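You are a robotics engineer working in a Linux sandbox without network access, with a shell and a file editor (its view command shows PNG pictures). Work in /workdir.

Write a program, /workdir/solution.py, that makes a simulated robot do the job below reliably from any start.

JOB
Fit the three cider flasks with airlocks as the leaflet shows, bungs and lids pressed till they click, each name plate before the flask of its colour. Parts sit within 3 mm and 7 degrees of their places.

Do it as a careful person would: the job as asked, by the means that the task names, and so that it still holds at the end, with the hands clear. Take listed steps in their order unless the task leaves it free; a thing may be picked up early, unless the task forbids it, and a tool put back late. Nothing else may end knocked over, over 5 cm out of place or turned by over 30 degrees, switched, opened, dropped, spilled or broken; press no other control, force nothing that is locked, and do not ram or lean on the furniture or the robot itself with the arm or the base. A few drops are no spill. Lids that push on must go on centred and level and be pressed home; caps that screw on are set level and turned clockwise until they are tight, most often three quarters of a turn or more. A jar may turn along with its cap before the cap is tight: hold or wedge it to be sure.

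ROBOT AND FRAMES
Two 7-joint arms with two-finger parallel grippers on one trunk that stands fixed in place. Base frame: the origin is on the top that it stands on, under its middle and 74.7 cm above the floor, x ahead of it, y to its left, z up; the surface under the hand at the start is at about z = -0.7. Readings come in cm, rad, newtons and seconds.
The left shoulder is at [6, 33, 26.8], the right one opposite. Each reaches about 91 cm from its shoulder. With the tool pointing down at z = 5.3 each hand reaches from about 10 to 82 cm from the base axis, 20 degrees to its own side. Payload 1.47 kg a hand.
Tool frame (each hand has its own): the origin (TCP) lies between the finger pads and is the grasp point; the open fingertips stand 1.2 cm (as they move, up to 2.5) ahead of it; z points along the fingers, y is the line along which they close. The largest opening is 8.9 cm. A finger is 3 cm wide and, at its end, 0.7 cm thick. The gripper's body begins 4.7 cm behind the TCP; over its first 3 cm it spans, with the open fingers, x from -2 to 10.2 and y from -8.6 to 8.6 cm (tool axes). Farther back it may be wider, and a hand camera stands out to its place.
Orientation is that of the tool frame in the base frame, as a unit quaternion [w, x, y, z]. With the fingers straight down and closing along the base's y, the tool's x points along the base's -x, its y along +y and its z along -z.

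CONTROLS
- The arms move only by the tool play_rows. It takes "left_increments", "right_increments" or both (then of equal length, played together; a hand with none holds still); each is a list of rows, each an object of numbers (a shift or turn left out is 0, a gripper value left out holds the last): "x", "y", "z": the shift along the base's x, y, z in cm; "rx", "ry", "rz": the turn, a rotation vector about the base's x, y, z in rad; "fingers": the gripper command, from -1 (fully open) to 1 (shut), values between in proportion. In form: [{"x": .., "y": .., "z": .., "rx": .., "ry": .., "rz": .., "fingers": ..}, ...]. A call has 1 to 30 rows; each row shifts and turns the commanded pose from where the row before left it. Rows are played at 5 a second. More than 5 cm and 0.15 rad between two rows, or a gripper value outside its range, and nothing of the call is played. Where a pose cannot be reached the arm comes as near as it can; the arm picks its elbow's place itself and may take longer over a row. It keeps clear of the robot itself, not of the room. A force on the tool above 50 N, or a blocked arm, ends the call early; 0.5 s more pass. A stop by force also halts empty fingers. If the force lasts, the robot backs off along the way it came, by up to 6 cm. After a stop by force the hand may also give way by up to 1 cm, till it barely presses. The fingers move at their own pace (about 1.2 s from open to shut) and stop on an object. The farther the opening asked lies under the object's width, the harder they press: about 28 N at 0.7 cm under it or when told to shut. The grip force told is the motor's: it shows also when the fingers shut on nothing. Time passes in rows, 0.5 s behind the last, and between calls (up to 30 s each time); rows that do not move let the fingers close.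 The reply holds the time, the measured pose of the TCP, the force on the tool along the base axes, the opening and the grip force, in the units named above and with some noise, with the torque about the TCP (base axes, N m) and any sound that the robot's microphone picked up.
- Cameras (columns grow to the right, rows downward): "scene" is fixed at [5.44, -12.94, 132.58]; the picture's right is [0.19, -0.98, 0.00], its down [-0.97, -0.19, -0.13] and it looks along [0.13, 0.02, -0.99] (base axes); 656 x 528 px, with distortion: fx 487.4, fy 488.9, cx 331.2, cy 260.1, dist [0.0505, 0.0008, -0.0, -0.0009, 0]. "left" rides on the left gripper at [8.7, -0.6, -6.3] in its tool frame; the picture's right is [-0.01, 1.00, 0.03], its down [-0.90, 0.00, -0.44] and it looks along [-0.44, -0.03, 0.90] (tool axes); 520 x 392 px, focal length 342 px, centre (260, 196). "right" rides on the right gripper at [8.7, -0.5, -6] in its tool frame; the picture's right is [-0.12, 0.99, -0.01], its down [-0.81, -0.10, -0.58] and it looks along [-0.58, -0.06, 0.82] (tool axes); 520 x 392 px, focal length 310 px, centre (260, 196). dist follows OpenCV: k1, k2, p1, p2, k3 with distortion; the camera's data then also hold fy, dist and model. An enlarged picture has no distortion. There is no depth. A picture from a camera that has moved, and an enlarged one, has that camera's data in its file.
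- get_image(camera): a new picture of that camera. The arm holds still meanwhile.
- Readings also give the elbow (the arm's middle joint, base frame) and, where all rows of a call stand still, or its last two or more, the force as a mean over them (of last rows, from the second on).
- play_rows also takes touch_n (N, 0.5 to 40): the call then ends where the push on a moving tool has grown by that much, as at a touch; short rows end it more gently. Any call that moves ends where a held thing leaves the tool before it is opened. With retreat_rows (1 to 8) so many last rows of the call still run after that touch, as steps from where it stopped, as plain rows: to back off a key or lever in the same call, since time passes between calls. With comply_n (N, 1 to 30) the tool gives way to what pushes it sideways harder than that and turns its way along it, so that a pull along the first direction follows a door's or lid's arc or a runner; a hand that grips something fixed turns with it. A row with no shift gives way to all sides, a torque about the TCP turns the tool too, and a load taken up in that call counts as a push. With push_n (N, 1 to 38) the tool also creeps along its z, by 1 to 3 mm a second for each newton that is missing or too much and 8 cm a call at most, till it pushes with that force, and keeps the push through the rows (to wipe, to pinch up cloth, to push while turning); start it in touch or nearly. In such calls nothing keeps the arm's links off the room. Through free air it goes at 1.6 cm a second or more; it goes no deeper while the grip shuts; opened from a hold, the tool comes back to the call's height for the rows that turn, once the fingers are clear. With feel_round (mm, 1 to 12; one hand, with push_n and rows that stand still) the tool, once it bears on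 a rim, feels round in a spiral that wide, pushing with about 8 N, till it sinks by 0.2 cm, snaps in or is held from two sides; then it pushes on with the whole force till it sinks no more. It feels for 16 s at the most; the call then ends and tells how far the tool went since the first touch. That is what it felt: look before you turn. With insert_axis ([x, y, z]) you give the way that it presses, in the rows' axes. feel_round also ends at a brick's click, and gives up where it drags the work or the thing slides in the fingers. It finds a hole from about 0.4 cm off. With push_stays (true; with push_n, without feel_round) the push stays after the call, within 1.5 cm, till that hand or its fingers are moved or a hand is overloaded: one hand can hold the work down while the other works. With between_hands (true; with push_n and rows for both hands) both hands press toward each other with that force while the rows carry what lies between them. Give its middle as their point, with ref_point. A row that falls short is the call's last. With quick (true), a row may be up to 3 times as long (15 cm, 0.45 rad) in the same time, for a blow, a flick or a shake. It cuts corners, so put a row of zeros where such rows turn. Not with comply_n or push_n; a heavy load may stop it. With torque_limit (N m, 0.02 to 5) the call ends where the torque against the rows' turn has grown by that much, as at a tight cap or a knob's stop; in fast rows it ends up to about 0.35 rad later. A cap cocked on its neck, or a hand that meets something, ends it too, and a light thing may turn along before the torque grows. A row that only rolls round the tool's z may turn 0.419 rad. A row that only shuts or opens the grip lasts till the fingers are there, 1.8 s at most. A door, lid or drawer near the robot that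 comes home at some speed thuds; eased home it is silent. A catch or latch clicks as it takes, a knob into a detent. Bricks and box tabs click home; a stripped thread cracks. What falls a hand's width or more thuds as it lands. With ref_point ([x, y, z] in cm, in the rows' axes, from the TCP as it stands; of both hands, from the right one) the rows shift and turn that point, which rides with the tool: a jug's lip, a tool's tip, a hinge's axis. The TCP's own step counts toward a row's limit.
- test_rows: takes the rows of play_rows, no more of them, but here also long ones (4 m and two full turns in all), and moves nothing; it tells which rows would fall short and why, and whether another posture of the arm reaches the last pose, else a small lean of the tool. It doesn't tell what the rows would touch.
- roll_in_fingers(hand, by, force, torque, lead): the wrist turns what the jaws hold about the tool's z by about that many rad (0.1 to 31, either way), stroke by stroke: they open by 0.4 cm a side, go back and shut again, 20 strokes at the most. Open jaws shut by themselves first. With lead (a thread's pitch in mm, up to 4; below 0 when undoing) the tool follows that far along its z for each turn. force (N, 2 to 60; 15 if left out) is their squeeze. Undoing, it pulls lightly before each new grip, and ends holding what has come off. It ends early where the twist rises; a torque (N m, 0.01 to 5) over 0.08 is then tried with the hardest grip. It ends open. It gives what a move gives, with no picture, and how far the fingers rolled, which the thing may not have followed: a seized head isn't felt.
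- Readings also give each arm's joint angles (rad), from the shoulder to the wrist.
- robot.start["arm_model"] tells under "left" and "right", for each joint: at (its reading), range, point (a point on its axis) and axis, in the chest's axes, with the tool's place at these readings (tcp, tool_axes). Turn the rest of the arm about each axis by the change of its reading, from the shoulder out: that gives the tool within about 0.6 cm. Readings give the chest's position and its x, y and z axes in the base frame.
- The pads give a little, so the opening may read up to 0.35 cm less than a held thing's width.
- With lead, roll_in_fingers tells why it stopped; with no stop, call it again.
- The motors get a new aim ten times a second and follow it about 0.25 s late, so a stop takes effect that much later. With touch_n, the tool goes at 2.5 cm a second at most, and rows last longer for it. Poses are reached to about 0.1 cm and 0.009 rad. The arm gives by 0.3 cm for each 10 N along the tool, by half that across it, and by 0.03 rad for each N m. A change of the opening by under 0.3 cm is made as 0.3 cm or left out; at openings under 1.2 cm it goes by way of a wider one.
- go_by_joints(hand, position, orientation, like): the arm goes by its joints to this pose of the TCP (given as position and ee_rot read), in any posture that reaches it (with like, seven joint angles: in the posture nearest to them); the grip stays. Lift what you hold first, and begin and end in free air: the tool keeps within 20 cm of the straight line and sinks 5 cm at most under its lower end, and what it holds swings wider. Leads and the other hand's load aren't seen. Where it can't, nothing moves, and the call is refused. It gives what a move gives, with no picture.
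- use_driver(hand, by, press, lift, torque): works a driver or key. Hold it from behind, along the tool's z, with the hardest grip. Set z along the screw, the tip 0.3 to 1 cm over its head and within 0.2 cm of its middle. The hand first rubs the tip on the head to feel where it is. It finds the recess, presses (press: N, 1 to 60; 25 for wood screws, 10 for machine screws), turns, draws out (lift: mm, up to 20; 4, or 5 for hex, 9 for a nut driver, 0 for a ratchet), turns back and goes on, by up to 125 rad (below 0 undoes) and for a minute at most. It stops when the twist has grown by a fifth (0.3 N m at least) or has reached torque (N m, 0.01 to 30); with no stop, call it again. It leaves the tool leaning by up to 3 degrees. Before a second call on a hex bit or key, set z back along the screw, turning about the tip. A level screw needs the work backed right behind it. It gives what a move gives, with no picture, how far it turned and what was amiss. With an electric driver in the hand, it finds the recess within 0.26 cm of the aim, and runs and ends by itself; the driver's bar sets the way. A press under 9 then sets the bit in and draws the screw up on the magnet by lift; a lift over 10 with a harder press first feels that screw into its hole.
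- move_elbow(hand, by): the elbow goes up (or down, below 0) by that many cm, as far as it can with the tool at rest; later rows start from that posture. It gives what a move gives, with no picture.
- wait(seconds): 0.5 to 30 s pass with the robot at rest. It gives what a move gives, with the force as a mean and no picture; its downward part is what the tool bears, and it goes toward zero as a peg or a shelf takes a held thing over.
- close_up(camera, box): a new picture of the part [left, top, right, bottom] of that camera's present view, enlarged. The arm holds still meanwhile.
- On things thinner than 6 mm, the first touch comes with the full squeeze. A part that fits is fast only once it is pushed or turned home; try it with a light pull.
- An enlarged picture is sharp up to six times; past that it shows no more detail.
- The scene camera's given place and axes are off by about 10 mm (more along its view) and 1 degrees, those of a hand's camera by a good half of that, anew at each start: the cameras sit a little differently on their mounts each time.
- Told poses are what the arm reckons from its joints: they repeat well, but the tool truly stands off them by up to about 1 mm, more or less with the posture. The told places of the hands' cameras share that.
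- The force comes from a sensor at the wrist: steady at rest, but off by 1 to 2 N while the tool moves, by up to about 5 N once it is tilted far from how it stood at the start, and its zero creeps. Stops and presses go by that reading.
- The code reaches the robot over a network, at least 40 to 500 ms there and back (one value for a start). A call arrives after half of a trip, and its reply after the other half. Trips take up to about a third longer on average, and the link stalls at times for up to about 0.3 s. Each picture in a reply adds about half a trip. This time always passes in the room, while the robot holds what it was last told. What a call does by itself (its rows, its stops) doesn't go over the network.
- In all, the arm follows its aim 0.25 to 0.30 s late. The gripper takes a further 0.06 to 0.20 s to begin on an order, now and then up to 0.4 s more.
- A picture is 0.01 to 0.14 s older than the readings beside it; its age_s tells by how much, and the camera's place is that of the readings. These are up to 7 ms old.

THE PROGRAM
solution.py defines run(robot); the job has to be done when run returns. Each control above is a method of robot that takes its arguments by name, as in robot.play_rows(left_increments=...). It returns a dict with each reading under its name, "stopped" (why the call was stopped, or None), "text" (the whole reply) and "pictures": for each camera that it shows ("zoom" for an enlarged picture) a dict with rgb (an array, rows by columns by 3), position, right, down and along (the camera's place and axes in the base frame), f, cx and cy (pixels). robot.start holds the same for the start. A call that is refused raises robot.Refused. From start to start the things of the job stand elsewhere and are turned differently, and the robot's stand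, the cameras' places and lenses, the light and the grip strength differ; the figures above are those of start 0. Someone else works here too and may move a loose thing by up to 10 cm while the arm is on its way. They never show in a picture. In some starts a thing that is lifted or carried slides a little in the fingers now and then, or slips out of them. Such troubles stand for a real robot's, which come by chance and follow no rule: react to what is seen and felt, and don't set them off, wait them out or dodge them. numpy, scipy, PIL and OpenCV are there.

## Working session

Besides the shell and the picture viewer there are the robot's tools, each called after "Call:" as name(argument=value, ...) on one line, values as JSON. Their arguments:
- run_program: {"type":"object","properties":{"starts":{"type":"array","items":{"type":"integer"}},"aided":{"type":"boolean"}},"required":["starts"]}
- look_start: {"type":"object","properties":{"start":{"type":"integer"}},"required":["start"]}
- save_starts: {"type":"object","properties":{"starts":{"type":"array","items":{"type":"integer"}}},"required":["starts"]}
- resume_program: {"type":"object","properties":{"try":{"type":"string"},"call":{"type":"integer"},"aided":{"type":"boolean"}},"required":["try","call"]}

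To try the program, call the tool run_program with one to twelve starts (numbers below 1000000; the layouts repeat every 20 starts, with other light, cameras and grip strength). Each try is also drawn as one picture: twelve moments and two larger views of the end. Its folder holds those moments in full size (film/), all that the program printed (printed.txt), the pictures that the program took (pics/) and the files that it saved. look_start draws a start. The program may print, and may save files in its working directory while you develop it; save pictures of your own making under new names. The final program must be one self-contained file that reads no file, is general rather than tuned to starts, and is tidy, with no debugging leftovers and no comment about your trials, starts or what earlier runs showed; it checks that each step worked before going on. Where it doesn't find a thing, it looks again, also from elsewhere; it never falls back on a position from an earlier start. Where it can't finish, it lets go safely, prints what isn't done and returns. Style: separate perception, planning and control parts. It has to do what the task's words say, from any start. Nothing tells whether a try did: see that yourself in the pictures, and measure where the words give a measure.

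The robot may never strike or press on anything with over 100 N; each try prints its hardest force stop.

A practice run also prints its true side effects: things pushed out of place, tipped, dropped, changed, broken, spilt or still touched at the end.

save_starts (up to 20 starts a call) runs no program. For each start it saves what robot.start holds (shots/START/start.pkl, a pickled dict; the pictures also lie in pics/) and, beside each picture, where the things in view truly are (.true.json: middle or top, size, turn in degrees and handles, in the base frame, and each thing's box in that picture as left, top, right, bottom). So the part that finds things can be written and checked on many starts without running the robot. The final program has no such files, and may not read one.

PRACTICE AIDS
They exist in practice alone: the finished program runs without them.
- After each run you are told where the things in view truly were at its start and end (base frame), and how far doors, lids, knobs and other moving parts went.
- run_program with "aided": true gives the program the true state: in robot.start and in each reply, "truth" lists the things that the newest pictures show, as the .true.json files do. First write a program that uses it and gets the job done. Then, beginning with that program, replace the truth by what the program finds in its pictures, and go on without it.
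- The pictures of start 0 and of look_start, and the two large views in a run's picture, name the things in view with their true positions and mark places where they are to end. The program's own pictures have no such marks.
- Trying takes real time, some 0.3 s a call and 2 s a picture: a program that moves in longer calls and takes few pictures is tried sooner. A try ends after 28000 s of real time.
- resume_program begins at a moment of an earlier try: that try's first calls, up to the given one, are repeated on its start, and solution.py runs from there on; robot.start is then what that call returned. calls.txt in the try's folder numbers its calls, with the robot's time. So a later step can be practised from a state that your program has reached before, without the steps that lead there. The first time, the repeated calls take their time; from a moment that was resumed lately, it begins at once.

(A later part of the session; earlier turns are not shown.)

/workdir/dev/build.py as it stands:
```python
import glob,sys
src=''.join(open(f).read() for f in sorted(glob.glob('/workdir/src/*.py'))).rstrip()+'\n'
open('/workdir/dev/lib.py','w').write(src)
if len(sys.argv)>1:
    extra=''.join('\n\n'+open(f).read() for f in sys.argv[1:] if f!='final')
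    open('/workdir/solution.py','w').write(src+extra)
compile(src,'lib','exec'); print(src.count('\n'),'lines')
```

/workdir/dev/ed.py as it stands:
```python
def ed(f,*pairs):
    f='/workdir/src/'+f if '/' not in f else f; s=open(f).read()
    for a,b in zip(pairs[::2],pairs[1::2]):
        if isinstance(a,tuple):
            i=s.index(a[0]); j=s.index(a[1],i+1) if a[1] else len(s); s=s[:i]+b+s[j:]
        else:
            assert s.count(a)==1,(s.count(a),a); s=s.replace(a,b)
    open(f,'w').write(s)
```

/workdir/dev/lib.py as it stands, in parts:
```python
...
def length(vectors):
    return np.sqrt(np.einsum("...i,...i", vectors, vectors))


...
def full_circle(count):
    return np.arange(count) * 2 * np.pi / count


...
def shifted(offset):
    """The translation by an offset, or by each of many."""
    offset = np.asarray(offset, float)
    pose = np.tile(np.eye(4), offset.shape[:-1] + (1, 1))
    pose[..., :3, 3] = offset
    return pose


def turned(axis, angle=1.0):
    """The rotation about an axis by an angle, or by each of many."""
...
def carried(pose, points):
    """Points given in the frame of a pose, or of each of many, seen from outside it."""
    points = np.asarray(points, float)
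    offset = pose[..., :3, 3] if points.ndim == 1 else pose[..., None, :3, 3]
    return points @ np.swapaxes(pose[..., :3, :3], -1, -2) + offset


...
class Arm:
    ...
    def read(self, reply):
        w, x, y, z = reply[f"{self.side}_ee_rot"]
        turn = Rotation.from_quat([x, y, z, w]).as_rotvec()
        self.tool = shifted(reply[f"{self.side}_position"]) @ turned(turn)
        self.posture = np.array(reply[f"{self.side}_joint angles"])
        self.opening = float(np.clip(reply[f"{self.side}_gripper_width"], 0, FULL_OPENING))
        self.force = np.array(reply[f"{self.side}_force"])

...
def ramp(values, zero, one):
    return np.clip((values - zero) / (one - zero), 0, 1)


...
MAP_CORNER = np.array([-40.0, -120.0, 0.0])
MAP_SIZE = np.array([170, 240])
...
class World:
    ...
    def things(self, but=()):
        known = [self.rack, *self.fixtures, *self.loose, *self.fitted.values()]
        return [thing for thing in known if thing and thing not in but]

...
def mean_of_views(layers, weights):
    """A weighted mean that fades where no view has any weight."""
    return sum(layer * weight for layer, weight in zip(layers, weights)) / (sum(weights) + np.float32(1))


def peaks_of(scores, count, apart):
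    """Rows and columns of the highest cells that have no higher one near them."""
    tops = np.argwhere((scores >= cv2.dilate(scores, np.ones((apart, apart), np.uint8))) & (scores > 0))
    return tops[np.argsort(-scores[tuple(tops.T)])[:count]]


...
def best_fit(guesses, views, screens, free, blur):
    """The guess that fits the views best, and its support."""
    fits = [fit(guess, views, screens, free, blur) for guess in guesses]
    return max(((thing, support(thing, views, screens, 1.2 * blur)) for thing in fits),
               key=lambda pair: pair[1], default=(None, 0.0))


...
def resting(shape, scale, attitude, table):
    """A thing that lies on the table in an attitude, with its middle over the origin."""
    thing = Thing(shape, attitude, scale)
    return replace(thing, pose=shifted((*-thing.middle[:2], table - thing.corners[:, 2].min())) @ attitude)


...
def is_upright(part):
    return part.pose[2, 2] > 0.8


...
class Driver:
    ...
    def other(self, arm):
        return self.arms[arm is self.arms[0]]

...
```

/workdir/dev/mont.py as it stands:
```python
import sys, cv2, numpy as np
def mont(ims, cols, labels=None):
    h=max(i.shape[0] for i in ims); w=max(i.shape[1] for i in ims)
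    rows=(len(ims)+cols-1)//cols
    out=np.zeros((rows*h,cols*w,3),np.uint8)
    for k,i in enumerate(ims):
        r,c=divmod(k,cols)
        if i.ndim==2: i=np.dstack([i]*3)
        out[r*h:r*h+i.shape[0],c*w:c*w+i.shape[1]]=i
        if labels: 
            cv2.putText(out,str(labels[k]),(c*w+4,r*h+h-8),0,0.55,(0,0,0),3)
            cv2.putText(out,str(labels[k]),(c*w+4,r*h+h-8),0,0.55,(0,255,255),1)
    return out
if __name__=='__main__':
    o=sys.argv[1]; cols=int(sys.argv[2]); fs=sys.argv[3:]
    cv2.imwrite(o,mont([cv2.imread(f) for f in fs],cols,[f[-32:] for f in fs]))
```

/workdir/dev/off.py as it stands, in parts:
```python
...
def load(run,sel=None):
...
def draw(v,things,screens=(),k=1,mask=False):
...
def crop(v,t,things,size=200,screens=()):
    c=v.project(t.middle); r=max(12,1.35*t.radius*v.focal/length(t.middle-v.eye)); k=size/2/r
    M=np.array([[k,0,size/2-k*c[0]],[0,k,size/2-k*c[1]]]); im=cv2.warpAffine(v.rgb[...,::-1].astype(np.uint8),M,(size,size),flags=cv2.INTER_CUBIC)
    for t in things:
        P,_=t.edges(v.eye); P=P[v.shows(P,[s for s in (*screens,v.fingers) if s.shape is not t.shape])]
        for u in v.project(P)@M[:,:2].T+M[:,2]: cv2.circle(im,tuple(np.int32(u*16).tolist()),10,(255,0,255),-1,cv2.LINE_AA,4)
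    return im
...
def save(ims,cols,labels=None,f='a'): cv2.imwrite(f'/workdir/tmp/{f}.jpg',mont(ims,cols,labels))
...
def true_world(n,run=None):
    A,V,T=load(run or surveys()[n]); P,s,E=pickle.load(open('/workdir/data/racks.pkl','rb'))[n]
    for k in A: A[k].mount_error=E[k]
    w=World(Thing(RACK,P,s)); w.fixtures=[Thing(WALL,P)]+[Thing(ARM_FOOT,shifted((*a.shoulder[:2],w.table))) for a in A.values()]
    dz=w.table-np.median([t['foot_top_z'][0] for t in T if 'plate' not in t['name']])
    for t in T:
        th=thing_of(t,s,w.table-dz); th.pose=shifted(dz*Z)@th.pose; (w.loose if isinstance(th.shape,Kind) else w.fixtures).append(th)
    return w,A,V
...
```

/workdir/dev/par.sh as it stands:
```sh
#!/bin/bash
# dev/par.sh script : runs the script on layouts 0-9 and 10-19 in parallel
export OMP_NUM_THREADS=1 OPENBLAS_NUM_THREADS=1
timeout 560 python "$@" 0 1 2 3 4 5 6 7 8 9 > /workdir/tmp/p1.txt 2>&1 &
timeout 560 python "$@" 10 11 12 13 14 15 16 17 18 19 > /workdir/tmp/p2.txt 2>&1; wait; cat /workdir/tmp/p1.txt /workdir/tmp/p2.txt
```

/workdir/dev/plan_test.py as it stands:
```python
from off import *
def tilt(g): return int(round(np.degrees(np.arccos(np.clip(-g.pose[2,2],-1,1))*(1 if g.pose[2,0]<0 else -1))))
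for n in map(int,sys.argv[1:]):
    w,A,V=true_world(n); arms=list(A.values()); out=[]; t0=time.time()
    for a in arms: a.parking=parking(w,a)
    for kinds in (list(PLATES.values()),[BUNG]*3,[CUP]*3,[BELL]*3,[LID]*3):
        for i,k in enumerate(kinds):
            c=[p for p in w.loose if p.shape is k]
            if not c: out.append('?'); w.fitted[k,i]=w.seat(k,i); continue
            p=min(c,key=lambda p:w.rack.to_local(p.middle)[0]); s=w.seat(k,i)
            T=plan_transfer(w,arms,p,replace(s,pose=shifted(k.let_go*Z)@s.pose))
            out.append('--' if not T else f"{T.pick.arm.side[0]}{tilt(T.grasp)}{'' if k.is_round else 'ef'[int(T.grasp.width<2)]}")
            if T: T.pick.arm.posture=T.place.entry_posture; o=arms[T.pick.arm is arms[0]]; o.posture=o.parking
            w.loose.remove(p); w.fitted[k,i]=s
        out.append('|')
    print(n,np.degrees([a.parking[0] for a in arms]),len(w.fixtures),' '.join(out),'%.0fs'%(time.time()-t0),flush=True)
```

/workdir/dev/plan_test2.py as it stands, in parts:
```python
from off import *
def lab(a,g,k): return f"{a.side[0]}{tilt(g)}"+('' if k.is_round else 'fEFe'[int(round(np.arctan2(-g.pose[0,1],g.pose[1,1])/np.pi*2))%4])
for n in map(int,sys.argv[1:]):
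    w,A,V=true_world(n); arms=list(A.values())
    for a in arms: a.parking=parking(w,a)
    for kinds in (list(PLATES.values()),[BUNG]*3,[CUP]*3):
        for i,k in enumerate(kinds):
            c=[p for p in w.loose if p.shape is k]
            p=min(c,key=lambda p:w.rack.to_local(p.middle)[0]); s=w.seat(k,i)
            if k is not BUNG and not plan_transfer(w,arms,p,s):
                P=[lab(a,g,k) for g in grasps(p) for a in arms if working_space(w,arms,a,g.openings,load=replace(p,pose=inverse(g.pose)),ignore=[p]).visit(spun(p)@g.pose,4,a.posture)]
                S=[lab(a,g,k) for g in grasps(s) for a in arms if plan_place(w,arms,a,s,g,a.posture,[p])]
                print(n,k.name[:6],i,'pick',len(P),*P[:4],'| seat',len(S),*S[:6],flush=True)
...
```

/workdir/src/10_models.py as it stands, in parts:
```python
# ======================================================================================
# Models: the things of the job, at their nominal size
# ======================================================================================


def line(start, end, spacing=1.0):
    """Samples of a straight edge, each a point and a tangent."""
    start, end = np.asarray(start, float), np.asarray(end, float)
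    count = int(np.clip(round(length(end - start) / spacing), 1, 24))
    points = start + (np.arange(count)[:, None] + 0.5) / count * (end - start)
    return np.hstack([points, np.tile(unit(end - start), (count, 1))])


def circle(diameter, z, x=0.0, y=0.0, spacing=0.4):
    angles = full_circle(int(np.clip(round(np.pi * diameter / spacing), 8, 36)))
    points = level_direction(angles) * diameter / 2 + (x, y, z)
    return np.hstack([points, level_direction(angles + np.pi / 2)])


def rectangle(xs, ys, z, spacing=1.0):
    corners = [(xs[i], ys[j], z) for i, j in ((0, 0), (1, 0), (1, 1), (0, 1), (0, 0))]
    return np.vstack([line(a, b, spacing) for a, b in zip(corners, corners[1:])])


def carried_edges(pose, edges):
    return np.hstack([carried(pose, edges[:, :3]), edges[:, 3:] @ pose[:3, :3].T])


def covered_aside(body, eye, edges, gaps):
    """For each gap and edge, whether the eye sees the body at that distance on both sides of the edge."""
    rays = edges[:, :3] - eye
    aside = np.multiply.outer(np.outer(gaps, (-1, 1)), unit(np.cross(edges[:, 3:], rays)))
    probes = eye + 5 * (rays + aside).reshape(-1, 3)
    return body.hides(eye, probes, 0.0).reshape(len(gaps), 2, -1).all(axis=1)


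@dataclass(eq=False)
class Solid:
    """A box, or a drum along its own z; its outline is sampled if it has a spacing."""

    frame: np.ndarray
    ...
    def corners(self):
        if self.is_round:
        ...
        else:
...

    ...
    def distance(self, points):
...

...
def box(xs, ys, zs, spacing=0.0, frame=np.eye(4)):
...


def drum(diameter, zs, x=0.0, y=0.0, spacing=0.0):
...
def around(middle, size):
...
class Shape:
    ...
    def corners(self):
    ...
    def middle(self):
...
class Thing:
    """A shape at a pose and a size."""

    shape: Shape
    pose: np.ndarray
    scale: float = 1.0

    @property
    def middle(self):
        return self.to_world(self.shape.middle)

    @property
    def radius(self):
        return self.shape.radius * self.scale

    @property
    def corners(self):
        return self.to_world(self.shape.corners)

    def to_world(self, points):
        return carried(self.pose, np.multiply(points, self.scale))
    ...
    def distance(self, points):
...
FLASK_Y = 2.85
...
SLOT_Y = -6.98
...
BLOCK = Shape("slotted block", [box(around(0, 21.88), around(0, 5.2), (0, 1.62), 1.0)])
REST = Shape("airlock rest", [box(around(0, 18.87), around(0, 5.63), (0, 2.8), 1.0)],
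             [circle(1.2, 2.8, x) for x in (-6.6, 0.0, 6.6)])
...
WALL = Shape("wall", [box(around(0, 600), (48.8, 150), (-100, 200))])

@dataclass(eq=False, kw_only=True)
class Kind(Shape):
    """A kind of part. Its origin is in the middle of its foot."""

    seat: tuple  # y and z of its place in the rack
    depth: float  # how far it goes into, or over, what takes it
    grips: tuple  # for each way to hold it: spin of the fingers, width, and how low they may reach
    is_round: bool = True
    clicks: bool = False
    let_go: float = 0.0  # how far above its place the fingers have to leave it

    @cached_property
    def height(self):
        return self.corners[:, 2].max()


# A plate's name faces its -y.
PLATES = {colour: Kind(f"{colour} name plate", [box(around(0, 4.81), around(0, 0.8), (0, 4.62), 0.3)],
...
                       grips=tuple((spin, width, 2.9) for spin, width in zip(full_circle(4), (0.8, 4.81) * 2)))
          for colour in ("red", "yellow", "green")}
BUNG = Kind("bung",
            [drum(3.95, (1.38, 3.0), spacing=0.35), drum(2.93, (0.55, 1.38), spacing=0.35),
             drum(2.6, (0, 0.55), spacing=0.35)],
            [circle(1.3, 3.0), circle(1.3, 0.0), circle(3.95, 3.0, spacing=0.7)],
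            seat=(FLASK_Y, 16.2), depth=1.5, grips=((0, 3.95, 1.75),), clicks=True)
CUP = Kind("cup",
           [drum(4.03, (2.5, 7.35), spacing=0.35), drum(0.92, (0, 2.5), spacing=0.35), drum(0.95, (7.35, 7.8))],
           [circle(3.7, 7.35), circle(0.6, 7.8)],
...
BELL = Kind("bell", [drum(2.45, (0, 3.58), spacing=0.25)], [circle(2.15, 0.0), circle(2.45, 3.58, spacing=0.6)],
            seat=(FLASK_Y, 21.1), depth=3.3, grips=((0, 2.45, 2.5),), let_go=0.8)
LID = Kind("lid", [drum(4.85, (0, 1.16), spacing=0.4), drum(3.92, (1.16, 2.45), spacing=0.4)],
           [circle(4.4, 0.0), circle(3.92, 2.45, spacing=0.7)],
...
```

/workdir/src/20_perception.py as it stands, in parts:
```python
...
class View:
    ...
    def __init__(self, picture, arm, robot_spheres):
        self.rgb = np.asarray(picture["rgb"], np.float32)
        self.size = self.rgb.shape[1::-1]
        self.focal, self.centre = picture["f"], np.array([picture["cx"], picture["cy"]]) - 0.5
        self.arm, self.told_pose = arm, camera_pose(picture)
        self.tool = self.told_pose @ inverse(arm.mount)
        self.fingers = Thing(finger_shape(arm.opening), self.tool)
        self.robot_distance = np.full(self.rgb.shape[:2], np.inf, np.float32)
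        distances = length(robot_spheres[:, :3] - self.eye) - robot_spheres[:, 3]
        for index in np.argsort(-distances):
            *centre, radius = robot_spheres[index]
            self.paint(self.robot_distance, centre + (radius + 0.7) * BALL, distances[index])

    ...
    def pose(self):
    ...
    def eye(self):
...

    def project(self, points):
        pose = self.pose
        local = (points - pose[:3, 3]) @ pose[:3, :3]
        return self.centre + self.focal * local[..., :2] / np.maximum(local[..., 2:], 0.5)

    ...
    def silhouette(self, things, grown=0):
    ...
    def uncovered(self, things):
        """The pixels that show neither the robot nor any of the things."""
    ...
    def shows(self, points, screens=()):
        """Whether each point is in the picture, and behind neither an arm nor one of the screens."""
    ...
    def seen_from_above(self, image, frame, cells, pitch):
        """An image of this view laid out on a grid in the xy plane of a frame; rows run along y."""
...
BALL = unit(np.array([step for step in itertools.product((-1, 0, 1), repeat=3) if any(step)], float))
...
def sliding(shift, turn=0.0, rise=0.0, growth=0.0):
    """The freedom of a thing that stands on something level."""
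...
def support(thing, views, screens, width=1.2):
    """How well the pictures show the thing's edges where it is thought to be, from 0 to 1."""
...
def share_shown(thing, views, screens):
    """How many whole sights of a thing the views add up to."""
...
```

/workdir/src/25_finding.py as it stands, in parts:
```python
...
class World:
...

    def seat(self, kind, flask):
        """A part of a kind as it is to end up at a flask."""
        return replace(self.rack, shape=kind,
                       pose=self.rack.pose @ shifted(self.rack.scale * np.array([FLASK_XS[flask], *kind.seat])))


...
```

View /workdir/tmp/a.jpg

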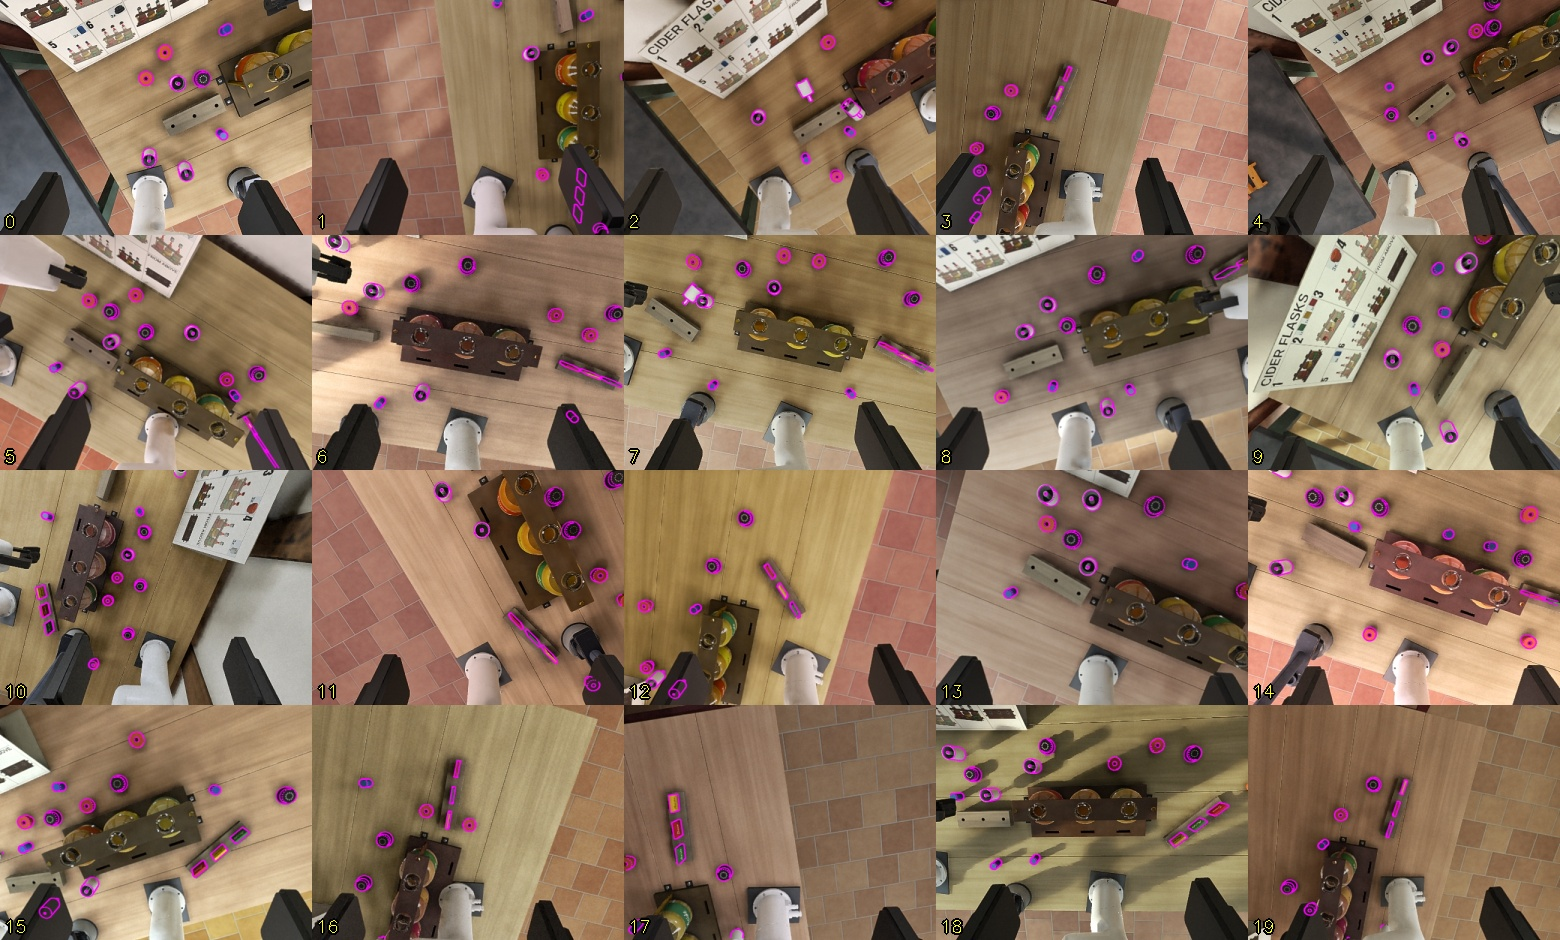

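```bash
cd /workdir && python - <<'E'
import sys; sys.path.insert(0,'dev')
from ed import ed
ed('10_models.py',('@dataclass(eq=False, kw_only=True)',None),'''@dataclass(eq=False, kw_only=True)
class Kind(Shape):
    """A kind of part. Its origin is in the middle of its foot."""

    tint: tuple  # redness, yellowness and brightness against the table, as logarithms of ratios
    tint_spread: float
    seat: tuple  # y and z of its place in the rack
    depth: float  # how far it goes into, or over, what takes it
    grips: tuple  # for each way to hold it: spin of the fingers, width, and how low they may reach
    is_round: bool = True
    clicks: bool = False
    let_go: float = 0.0  # how far above its place the fingers have to leave it

    @cached_property
    def height(self):
        return self.corners[:, 2].max()


# A plate's name faces its -y.
PLATES = [Kind(f"{colour} name plate", [box(around(0, 4.81), around(0, 0.8), (0, 4.62), 0.3)],
               tint=tint, tint_spread=0.15, seat=(SLOT_Y, 0.5), depth=1.1, is_round=False,
               grips=tuple((spin, width, 2.9) for spin, width in zip(full_circle(4), (0.8, 4.81) * 2)))
          for colour, tint in (("red", (0.9, 0.17, -0.3)), ("yellow", (0.18, 0.95, 0.0)), ("green", (-0.38, 0.48, -0.3)))]
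BUNG = Kind("bung",
            [drum(3.95, (1.38, 3.0), spacing=0.35), drum(2.93, (0.55, 1.38), spacing=0.35),
             drum(2.6, (0, 0.55), spacing=0.35)],
            [circle(1.3, 3.0), circle(1.3, 0.0), circle(3.95, 3.0, spacing=0.7)],
            tint=(0.73, 0.5, -0.2), tint_spread=0.15,
            seat=(FLASK_Y, 16.2), depth=1.5, grips=((0, 3.95, 1.85),), clicks=True)
CUP = Kind("cup",
           [drum(4.03, (2.5, 7.35), spacing=0.35), drum(0.92, (0, 2.5), spacing=0.35), drum(0.95, (7.35, 7.8))],
           [circle(3.7, 7.35), circle(0.6, 7.8)],
           tint=(0.0, 0.06, 0.0), tint_spread=0.08,
           seat=(FLASK_Y, 16.6), depth=2.6, grips=((0, 4.03, 4.3),))
BELL = Kind("bell", [drum(2.45, (0, 3.58), spacing=0.25)], [circle(2.15, 0.0), circle(2.45, 3.58, spacing=0.6)],
            tint=(-0.38, -0.43, -0.3), tint_spread=0.15,
            seat=(FLASK_Y, 21.1), depth=3.3, grips=((0, 2.45, 2.5),), let_go=0.7)
LID = Kind("lid", [drum(4.85, (0, 1.16), spacing=0.4), drum(3.92, (1.16, 2.45), spacing=0.4)],
           [circle(4.4, 0.0), circle(3.92, 2.45, spacing=0.7)],
           tint=(0.07, 0.08, -1.1), tint_spread=0.08,
           seat=(FLASK_Y, 23.16), depth=0.8, grips=((0, 4.3, 1.35),), clicks=True)
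AIRLOCK = [BUNG, CUP, BELL, LID]
KINDS = PLATES + AIRLOCK


''')
open('src/27_parts.py','w').write('''# ======================================================================================
# Perception: finding the parts
# ======================================================================================

LEAST_LIKENESS = 0.25


def on_bench(view, world):
    """The pixels that show the bench or a loose part on it."""
    rays = view.rays
    spots = view.eye + rays * ((world.table + 1 - view.eye[2]) / np.minimum(rays[..., 2:], -0.05))
    inside = (world.bench.distance(spots.reshape(-1, 3)) < 1.5).reshape(rays.shape[:2])
    return inside & view.uncovered([thing for thing in world.things(but=world.loose) if thing.shape not in (WALL, BLOCK, REST)])


def colour_chances(view, world):
    """For each kind, the chance that a pixel's colour is that of the kind and not of another or of the bench."""
    if view.chances is None:
        tints, bench = view.tints, on_bench(view, world)
        wood = np.median(tints[bench] if bench.mean() > 0.02 else tints.reshape(-1, 3), axis=0)
        classes = [(kind.tint + wood * Z, kind.tint_spread) for kind in KINDS] + [(wood, 0.07)]
        odds = np.array([np.exp(-0.5 * length((tints - np.float32(tint)) / np.float32([spread, 1.3 * spread, 0.4])) ** 2)
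                         for tint, spread in classes])
        view.chances = dict(zip(KINDS, odds / (odds.sum(axis=0) + 1e-4)))
    return view.chances


def likeness(part, views, world):
    """How well the views agree with a part's edges and colour, from 0 to 1."""
    inside, aside = [], []
    for view in views:
        chances, body = colour_chances(view, world)[part.shape], view.silhouette([part])
        inside.append(chances[body & view.uncovered([])])
    return support(part, views, world.things()) * np.sqrt(np.concatenate([[0], *inside]).mean())


def likely_spots(kind, views, masks, world, count):
    """Places over the bench where the views show a patch of a kind's colour."""
    height = world.table + min(kind.height / 2 + 0.5, 3.5)
    frame, cells = shifted(MAP_CORNER + height * Z), tuple(2 * MAP_SIZE)
    patches = mean_of_views([view.seen_from_above(colour_chances(view, world)[kind], frame, cells, 0.5) for view in views],
                            [view.seen_from_above(mask, frame, cells, 0.5) for view, mask in zip(views, masks)])
    scores = cv2.GaussianBlur(patches, (0, 0), 2.5) - cv2.GaussianBlur(patches, (0, 0), 7.0) - 0.02
    return [carried(frame, (column / 2, row / 2, 0)) for row, column in peaks_of(scores, count, 7)]


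def attitudes(kind):
    """The ways in which a part can rest, in groups; the usual ones come first."""
    if kind.is_round:
        return [np.eye(4)], [turned(X, np.pi)], turned(Z, full_circle(10)) @ turned(X, np.pi / 2)
    return turned(Z, full_circle(6) / 2), turned(Z, full_circle(3) / 4) @ turned(X, -np.pi / 2)


def best_views(part, views, world, count=3):
    """The nearest views that show most of a part."""
    near = sorted((view for view in views if view.shows(part.middle[None])[0]), key=lambda view: length(view.eye - part.middle) / view.focal)
    return list(itertools.islice((view for view in near if share_shown(part, [view], world.things()) > 0.6), count))


def part_at(kind, spot, views, world):
    """The part of a kind that best explains what the views show near a spot, and its likeness."""
    def put(attitude):
        part = resting(kind, world.rack.scale, attitude, world.table + (0.0 if kind.is_round else 0.3))
        return replace(part, pose=shifted(spot * (1, 1, 0)) @ part.pose)

    views, best, score = best_views(put(np.eye(4)), views, world), None, 0.0
    for group in attitudes(kind) if views else ():
        free = sliding(0.9, 0.2 if len(group) > 1 else 0.0, 0.1 if kind.is_round else 0.3)
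        part, _ = best_fit([put(attitude) for attitude in group], views, world.things(), free, 1.0)
        like = likeness(part, views, world)
        if like > 1.15 * score:
            best, score = part, like
        if score > 0.55:
            break
    return best, score


def find_parts(kind, views, world):
    """The parts of a kind that the views show, with their likeness, the surest first."""
    masks = [on_bench(view, world) for view in views]
    found = [part_at(kind, spot, views, world) for spot in likely_spots(kind, views, masks, world, 7 if kind.is_round else 3)]
    return sorted((pair for pair in found if pair[0]), key=lambda pair: -pair[1])


''')
ed('20_perception.py','''        distances = length(robot''','''        self.chances = None
        distances = length(robot''','''    def project(self, points):''','''    @property
    def rays(self):
        pixels = np.stack(np.meshgrid(*map(np.arange, self.size)), axis=-1)
        return (pixels - self.centre) / self.focal @ self.pose[:3, :2].T + self.pose[:3, 2]

    def project(self, points):''')
s=open('dev/off.py').read()
for i,c in enumerate(('red','yellow','green')): s=s.replace(f"PLATES['{c}']",f"PLATES[{i}]")
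open('dev/off.py','w').write(s)
E
sed -i 's/list(PLATES.values())/PLATES/; s/PLATES\[.red.\]/PLATES[0]/' dev/plan_test.py dev/plan_test2.py dev/why.py
python dev/build.py
cat > dev/find_test.py <<'E'
from off import *
for n in map(int,sys.argv[1:]):
    w,A,V=true_world(n); true=w.loose; w.loose=[]; t0=time.time(); out=[]
    for k in KINDS:
        F=find_parts(k,V,w); o=[]; T=[t for t in true if t.shape is k]; hit=set()
        for p,sc in F:
            t=min(T,key=lambda t:length(t.middle-p.middle)); e=length(t.middle-p.middle); ang=np.degrees(np.arccos(np.clip(t.pose[:3,2]@p.pose[:3,2],-1,1)))
            if e<3:
                if t not in hit: o.append(f'{sc*100:.0f}'+(f'(e{e:.1f})' if e>.5 else '')+(f'(a{ang:.0f})' if ang>15 else ''))
                hit.add(t)
            elif sc>.2: o.append(f'X{sc*100:.0f}')
        out.append(' '.join(o+['MISS']*(len(T)-len(hit))))
    print(n,' | '.join(out),'%.0fs'%(time.time()-t0),flush=True)
E
dev/par.sh dev/find_test.py
```

```text
1346 lines
0 38 X32 | 49 | 51 X20 | 57 56 55 X31 X29 X28 | 59 56 53 X31 X24 | 71 66 63 | 68 67 67 X29 X24 6s
1 MISS | X20 MISS | MISS | 47 40 X28 X26 MISS | 56 52 51 X23 | 66 60 57 | 67 64 58 X35 7s
2 40 | 50(e1.1) | 41 | 55 49 48 X38 | 63(a179) 63 X35 X32 X22 MISS | 63 61 57 | 54 54 53 X36 X28 7s
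3 41 | 67 | 55 | 58 56 52 X28 | 71(a179) 62 52 X35 X21 | 68 67 65 | 68 65 64 X29 7s
4 45 | 57 | 45(e0.8) | 57 56 53 X20 | 60 59 53 X38 X26 X25 | 66 65 64 X20 | 68 64 61 X27 X26 7s
5 30(e1.2) | 37(e0.7) | 34(e0.8) | 51 51 46 | 54 49 48 | 56 54 51 | 59 57 54 X21 8s
6 42(e0.6) | 61(e0.8) | 41 | 54 42 36 X23 | 46 44 40(a180) X25 X24 | 63 61 53 X21 | 68 65 62 X26 X24 7s
7 50 | 59 X24 | 44 | 60 59 55 | 61 59 51 X25 X23 X20 | 64 62 60 X26 | 64 60 59 X41 X30 X22 X20 7s
8 MISS | 51 | 42 | 47 43 33 | 56 54 49 X27 X21 | 59 57 53 X29 | 60 57 55 X24 X22 8s
9 33(e0.7) | 47 | 37 | 60 59 42 X26 | 54 50 43 X20 | 62 58 58 | 63 61 59 X32 X23 7s
10 46 | 51 | 46 | 52 42 39 | 58 45 X25 X22 MISS | 65 64 63 | 66 61 58 X25 X23 X22 X21 8s
11 X21 MISS | MISS | 48 | 59 58 X22 MISS | 51 44 36 | 62 60 53 | 72 68 66 X29 X25 X21 6s
12 MISS | 38(e1.0) X26 X21 | MISS | 58 52 47 | 56 52 50 X30 X28 X26 X23 | 62 59 55 | 60 60 55 X24 8s
13 MISS | 51 | 26(e1.0) | 49 45 39 | 56 54 42 X22 X20 | 62 60 58 | 64 61 50 8s
14 49 X21 | 56(e0.7) X23 | 52 | 61 59 52 X24 | 49 47 X35 X34 X25 X23 MISS | 62 60 58 X23 | 71 64 64 X38 X22 5s
15 MISS | X20 MISS | 62 | 54 49 49 | 51 50 46 X25 | 67 65 60 | 69 64 63 X21 8s
16 43(e0.9) | 54 | 45(e0.6) X27 X21 | 55 48 27 | 52 46 44 | 62 61 34 | 68 66 X33 X31 18 7s
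17 44(e0.5) | 57(e0.6) | 48(e0.7) | 50 50 43 | 54 48 48 X25 X24 | 60 58 58 | 61 51 49 X24 8s
18 39 | 40(e0.8) | 37(e0.7) | 55 54 51 X24 X21 | 52 50 50 X20 | 63 58 55 | 62 60 56 X28 8s
19 30 | 48 | 43 | 53 51 46 | 52(e0.8) 51 49 X20 | 54(e0.6) 48 47 | 59 53 38 8s
```

```bash
cd /workdir && cat > dev/find_test.py <<'E'
from off import *
ims=[];labs=[]
for n in map(int,sys.argv[1:]):
    w,A,V=true_world(n); true=w.loose; w.loose=[]; t0=time.time(); out=[]
    def show(p,l):
        b=best_views(p,V,w)
        if b: ims.append(crop(b[0],p,[p],130)); labs.append(f'{n} {p.shape.name[:4]} {l} v{len(b)}')
        return len(b)
    for k in KINDS:
        F=find_parts(k,V,w); o=[]; T=[t for t in true if t.shape is k]; hit=set()
        for p,sc in F:
            t=min(T,key=lambda t:length(t.middle-p.middle)); e=length(t.middle-p.middle); ang=np.degrees(np.arccos(np.clip(t.pose[:3,2]@p.pose[:3,2],-1,1)))
            if e<3:
                if t not in hit:
                    o.append(f'{sc*100:.0f}'+(f'(e{e:.1f})' if e>.6 else '')+(f'(a{ang:.0f})' if ang>15 else ''))
                    if sc<.35 or e>1 or ang>15: show(p,o[-1])
                hit.add(t)
            elif sc>.22:
                o.append(f'X{sc*100:.0f}')
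                if sc>.3: show(p,o[-1])
        out.append(' '.join(o+[f'MISS{show(t,"MISS")}' for t in T if t not in hit]))
    print(n,' | '.join(out),'%.0fs'%(time.time()-t0),flush=True)
pickle.dump((ims,labs),open(f'/workdir/tmp/ims{sys.argv[1]}.pkl','wb'))
E
cat > dev/ims.py <<'E'
from off import *
a,b=[pickle.load(open(f'/workdir/tmp/ims{i}.pkl','rb')) for i in(0,10)]
save(a[0]+b[0],int(sys.argv[1]),a[1]+b[1])
E
dev/par.sh dev/find_test.py | grep -o 'MISS.' | sort | uniq -c; python dev/ims.py 10
```

```text
      2 MISS0
      5 MISS1
      2 MISS2
      7 MISS3
```

View /workdir/tmp/a.jpg

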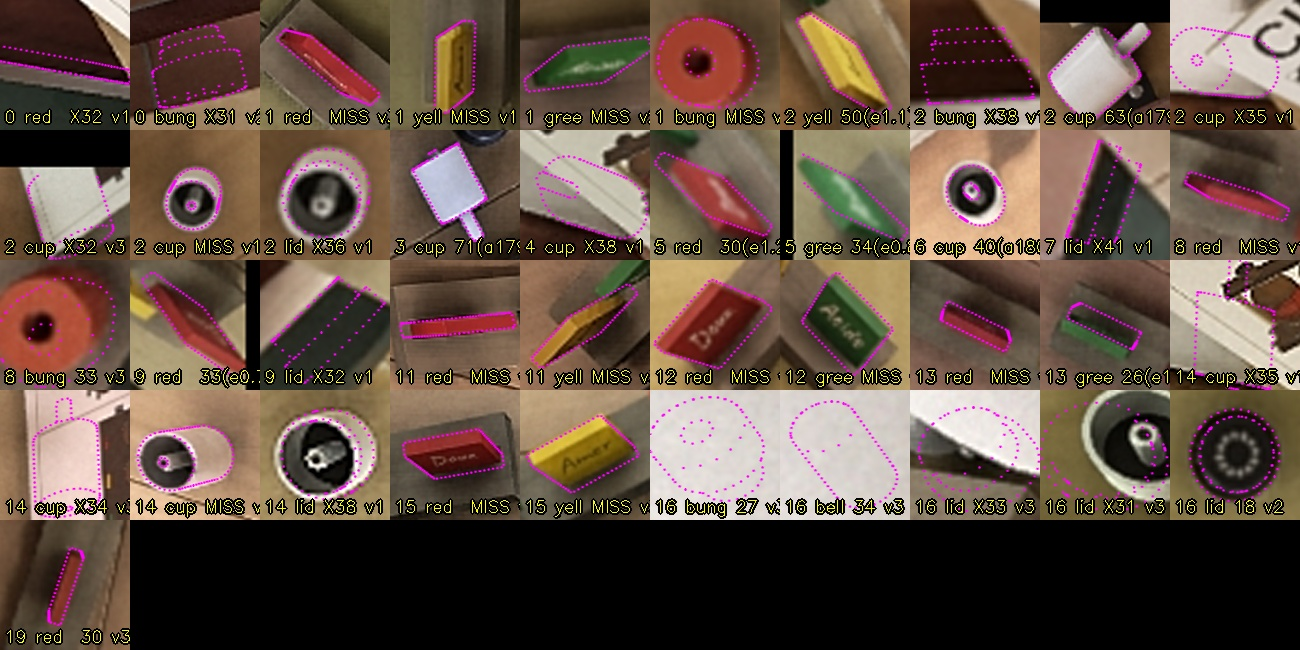

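```bash
cd /workdir && python - <<'E'
import sys; sys.path.insert(0,'dev')
from ed import ed
s=open('src/10_models.py').read()
s=s.replace('tint_spread=0.15','tint_spread=(0.17, 0.2, 0.6)').replace('(0.0, 0.06, 0.0), tint_spread=0.08','(0.01, 0.06, -0.3), tint_spread=(0.07, 0.09, 1.1)').replace('tint_spread=0.08','tint_spread=(0.09, 0.11, 0.4)').replace('tint_spread: float','tint_spread: tuple')
open('src/10_models.py','w').write(s)
ed('27_parts.py',('def on_bench','def attitudes'),'''def on_bench(view, world):
    """The pixels that show the bench or something loose on it."""
    rays = view.rays
    spots = view.eye + rays * ((world.table + 1 - view.eye[2]) / np.minimum(rays[..., 2:], -0.05))
    inside = (world.bench.distance(spots.reshape(-1, 3)) < 1.01).reshape(rays.shape[:2])
    return inside & view.uncovered([thing for thing in world.things(but=world.loose) if thing.shape is not WALL])


def colour_chances(view, world):
    """For each kind, the chance that a pixel has its colour and not that of the wood or of anything else."""
    def odds(tint, spread):
        return np.exp(-0.5 * length((tints - np.float32(tint)) / np.float32(spread)) ** 2)

    if view.chances is None:
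        tints, bench = view.tints, on_bench(view, world)
        wood = np.median(tints[bench] if bench.mean() > 0.02 else tints.reshape(-1, 3), axis=0)
        against = odds(wood, (0.07, 0.1, 0.45)) + 0.02
        view.chances = {kind: 1 - against / (against + odds(kind.tint + wood * Z, kind.tint_spread)) for kind in KINDS}
    return view.chances


def likeness(part, views, world):
    """How well the views agree with a part's edges and colour, from 0 to 1."""
    inside, beside = [[0.0]], [[0.0]]
    for view in views:
        chances, seen = colour_chances(view, world)[part.shape], view.uncovered([])
        rim = int(view.focal / length(part.middle - view.eye)) + 2
        inside.append(chances[seen & view.silhouette([part])])
        beside.append(chances[seen & view.silhouette([part], rim) & ~view.silhouette([part], 1)])
    colour = np.concatenate(inside).mean() * ramp(np.concatenate(beside).mean(), 1.1, 0.3)
    return support(part, views, world.things()) * np.sqrt(colour)


def likely_spots(kind, views, masks, world):
    """Places over the bench where the views show a patch of a kind's colour."""
    frame, cells = shifted(MAP_CORNER + (world.table + 0.6 * kind.height) * Z), tuple(2 * MAP_SIZE)
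    patches, weights = [], []
    for view, mask in zip(views, masks):
        plan = view.seen_from_above(colour_chances(view, world)[kind] * mask, frame, cells, 0.5)
        patches.append(np.maximum(cv2.GaussianBlur(plan, (0, 0), 3.0) - 1.5 * cv2.blur(plan, (25, 25)), 0))
        weights.append(view.seen_from_above(mask, frame, cells, 0.5))
    scores = mean_of_views(patches, weights) + 0.3 * np.max(patches, axis=0) - 0.04
    return [carried(frame, (column / 2, row / 2, 0)) for row, column in peaks_of(scores, 12, 9)]


''',('def find_parts',None),'''def overlap(part, other):
    return length(part.middle - other.middle) < 0.5 * (part.radius + other.radius)


def find_parts(kinds, views, world):
    """The parts of some kinds that the views show besides the known ones, the surest first."""
    masks = [on_bench(view, world) & ~view.silhouette(world.parts(), 2) for view in views]
    found = {}
    for kind in sorted(kinds, key=lambda kind: (not kind.is_round, kind is CUP)):
        for spot in likely_spots(kind, views, masks, world):
            if not any(like > SURE_LIKENESS and length(part.middle - spot) < 2.5 for part, like in found.items()):
                part, like = part_at(kind, spot, views, world)
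                if like > LEAST_LIKENESS:
                    found[part] = like
    kept = []
    for part in sorted(found, key=found.get, reverse=True):
        if not any(overlap(part, other) for other in kept + world.parts()):
            kept.append(part)
    return kept


''','LEAST_LIKENESS = 0.25','LEAST_LIKENESS = 0.2\nSURE_LIKENESS = 0.52','score > 0.55','score > SURE_LIKENESS')
ed('25_finding.py','''    def seat(self''','''    def parts(self, kinds=KINDS):
        """The loose parts of some kinds."""
        return [thing for thing in self.loose if thing.shape in kinds]

    def seat(self''')
ed('./dev/find_test.py',"    for k in KINDS:\n        F=find_parts(k,V,w);","    w.loose=[t for t in w.fixtures if t.shape in (REST,)]; w.fixtures=[t for t in w.fixtures if t.shape not in (BLOCK,REST)]; ALL=find_parts(KINDS,V,w)\n    for k in KINDS:\n        F=[(p,likeness(p,best_views(p,V,w),w)) for p in ALL if p.shape is k];","ang=np.degrees(np.arccos(np.clip(t.pose[:3,2]@p.pose[:3,2],-1,1)))","ang=np.degrees(np.arccos(np.clip(t.pose[:3,2]@p.pose[:3,2],-1,1))); ang=ang if is_upright(t) else min(ang,180-ang)")
E
python dev/build.py; dev/par.sh dev/find_test.py; python dev/ims.py 10
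cat > tmp/t.py <<'E'
import sys; sys.path.insert(0,'/workdir/dev')
from off import *
w,A,V=true_world(16); save([cv2.resize(draw(v,[w.rack]+w.loose,mask=True),None,fx=.6,fy=.6,interpolation=cv2.INTER_AREA) for v in V],5,[f'{i} {v.arm.side}' for i,v in enumerate(V)],'b')
E
python tmp/t.py
```

```text
1371 lines
Traceback (most recent call last):
  File "/workdir/dev/find_test.py", line 11, in <module>
    F=[(p,likeness(p,best_views(p,V,w),w)) for p in ALL if p.shape is k]; o=[]; T=[t for t in true if t.shape is k]; hit=set()
          ~~~~~~~~^^^^^^^^^^^^^^^^^^^^^^^
  File "/workdir/dev/lib.py", line 933, in likeness
    return support(part, views, world.things()) * np.sqrt(colour)
           ~~~~~~~^^^^^^^^^^^^^^^^^^^^^^^^^^^^^
  File "/workdir/dev/lib.py", line 750, in support
    merits = np.concatenate([Trace(thing, view, screens, int(3 * width)).matches(width)[1] for view in views])
ValueError: need at least one array to concatenate
Traceback (most recent call last):
  File "/workdir/dev/find_test.py", line 11, in <module>
    F=[(p,likeness(p,best_views(p,V,w),w)) for p in ALL if p.shape is k]; o=[]; T=[t for t in true if t.shape is k]; hit=set()
          ~~~~~~~~^^^^^^^^^^^^^^^^^^^^^^^
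  File "/workdir/dev/lib.py", line 933, in likeness
    return support(part, views, world.things()) * np.sqrt(colour)
           ~~~~~~~^^^^^^^^^^^^^^^^^^^^^^^^^^^^^
  File "/workdir/dev/lib.py", line 750, in support
    merits = np.concatenate([Trace(thing, view, screens, int(3 * width)).matches(width)[1] for view in views])
ValueError: need at least one array to concatenate
```

View /workdir/tmp/a.jpg

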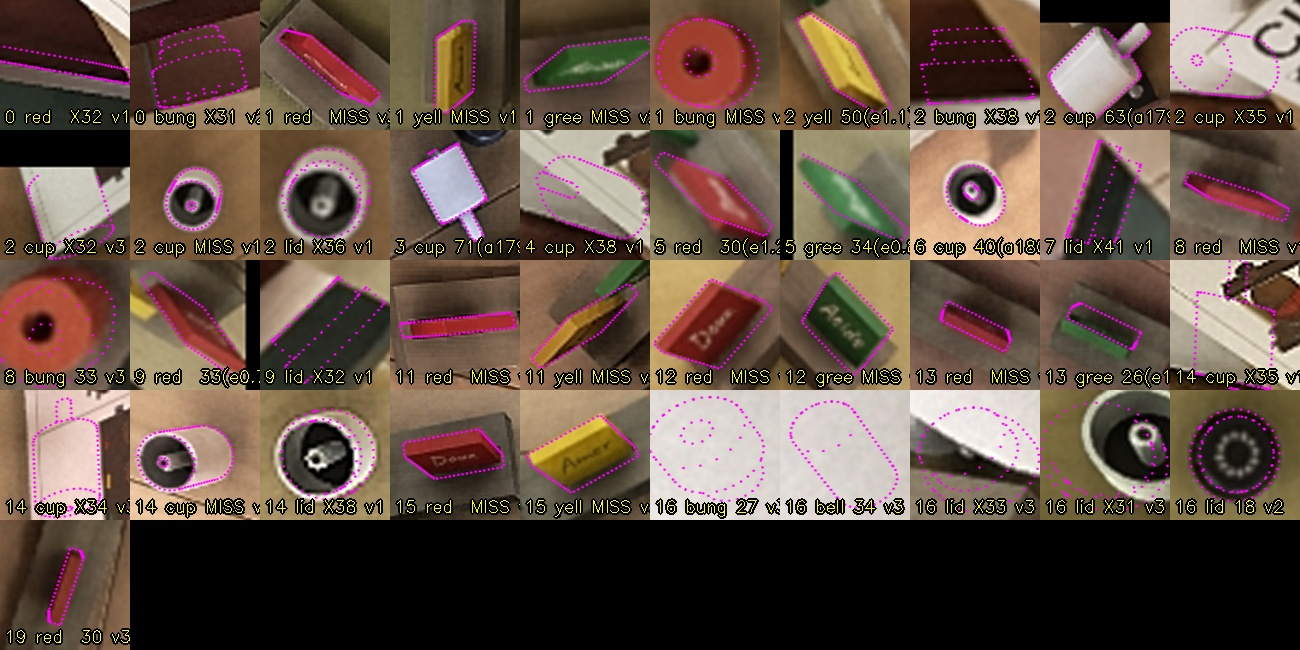

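View /workdir/tmp/b.jpg

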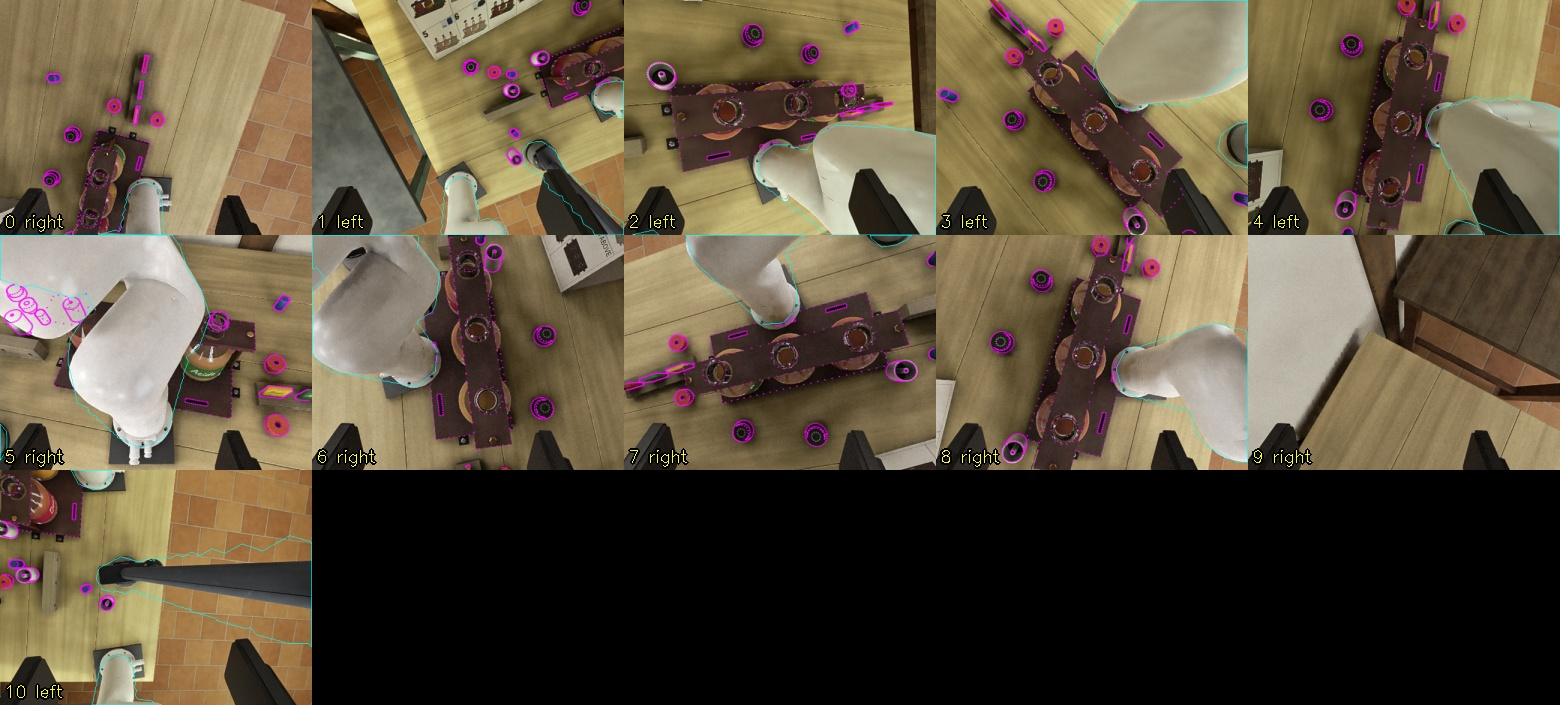

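```bash
cd /workdir && python - <<'E'
import sys; sys.path.insert(0,'dev')
from ed import ed
ed('20_perception.py','(radius + 0.7) * BALL','(radius + 1.4) * BALL')
ed('27_parts.py','''    return inside & view.uncovered([thing for thing in world.things(but=world.loose) if thing.shape is not WALL])''','''    return inside & view.uncovered([thing for thing in world.things() if thing.shape not in (WALL, BLOCK)])''',
'the bench or something loose on it','the bench, or something on it that is not known yet',
' & ~view.silhouette(world.parts(), 2)','','kept + world.parts()','kept + world.loose',
'''    inside, beside = [[0.0]], [[0.0]]
''','''    if share_shown(part, views, world.things()) < 0.5:
        return 0.0
    inside, beside = [[0.0]], [[0.0]]
''')
ed('25_finding.py',('    def parts(self','    def seat('),'''    def parts(self, kind):
        return [part for part in self.loose if part.shape is kind]

''')
ed('./dev/find_test.py',"w.loose=[t for t in w.fixtures if t.shape in (REST,)]; w.fixtures=[t for t in w.fixtures if t.shape not in (BLOCK,REST)]","w.fixtures=[t for t in w.fixtures if t.shape not in (BLOCK,)]")
E
python dev/build.py; dev/par.sh dev/find_test.py; python dev/ims.py 10
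```

```text
1372 lines
0 45 | 47 | 51 X36 X35 | 56 54 54 | 67 62 56 X26 | 71 64 65 | 71 67 67 12s
1 52 | 46 | 49 | 61 55 54 X22 | 61 59 57 X24 | 67 60 60 | 67 66 59 X24 11s
2 44 | 57 | 41 X24 X23 | 57 54 53 X36 | 63 62 64 X30 | 63 62 58 | 60 58 57 10s
3 51 X53 | 65 | 55 | 60 57 54 | 69 68 58 | 67 66 64 X23 | 71 67 67 13s
4 49 X26 | 56 | 45(e0.8) | 59 56 55 | 69 66 60 X28 X29 X23 | 64 65 63 X24 | 65 65 61 12s
5 33(e1.2) X25 | 61 | 34(e0.8) | 53 52 49 | 59 56 53 | 59 54 52 | 63 63 58 12s
6 47 X23 | 57(e0.8) | 39(e0.9) | 60 54 51 | 57(a180) 57 50 X24 X23 | 63 62 55 X25 | 66 62 61 11s
7 52 | 57 | 44 | 60 58 55 | 68 65 MISS3 | 64 64 62 X31 | 67 62 61 X23 X22 12s
8 47(e0.7) | 41 | 48 | 54 53 41 | 59 57 52 X26 | 60 57 53 | 63 58 55 12s
9 33(e0.7) | 46 | 33(e1.3) | 62 60 49 X35 | 61 58 42 X32 | 61 60 58 | 65 62 60 X23 12s
10 48 | 50 | 45 | 57 52 48 | 66 47 X22 0(e1.7)(a90) | 65 66 60 | 69 65 61 X31 14s
11 47 | 26(e0.8) | 38(e1.1) | 57 55 MISS0 | 64 53 44 | 62 61 0 | 63 61 60 X25 13s
12 42(e0.8) X25 | 37(e1.0) X27 X24 | 45 | 57 52 47 X23 | 63 62 55 X34 X24 X23 | 63 59 57 | 60 58 56 X25 14s
13 X45 X45 43 | 48 | 43 | 58 52 49 | 60 57 54 | 63 59 59 | 67 65 55 13s
14 52 X26 X24 X24 X24 | 55(e0.7) X25 | 52 | 61 57 50 X27 X27 | 62 62 48 X26 X25 X23 | 61 60 57 X25 | 69 62 57 X25 10s
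15 44 | 41 | 44 | 58 58 54 | 61 59 55 | 67 64 60 | 66 65 64 15s
16 43(e1.0) | 53 X26 X23 | 44 | 58 52 27 | 63 55 49 | 64 61 35 | 67 63 61 X34 11s
17 45 | 54 | 48(e0.7) | 54 53 47 | 62 53 50 X22 X23 | 59 57 57 X22 | 62 54 53 X25 14s
18 39 | 36(e0.9) | 36(e0.7) | 55 54 51 | 59 60 56 | 64 56 56 | 64 58 57 9s
19 38 | 47 | 43 | 56 53 49 | 60 55 53 | 54 50 48 | 58 57 55 12s
```

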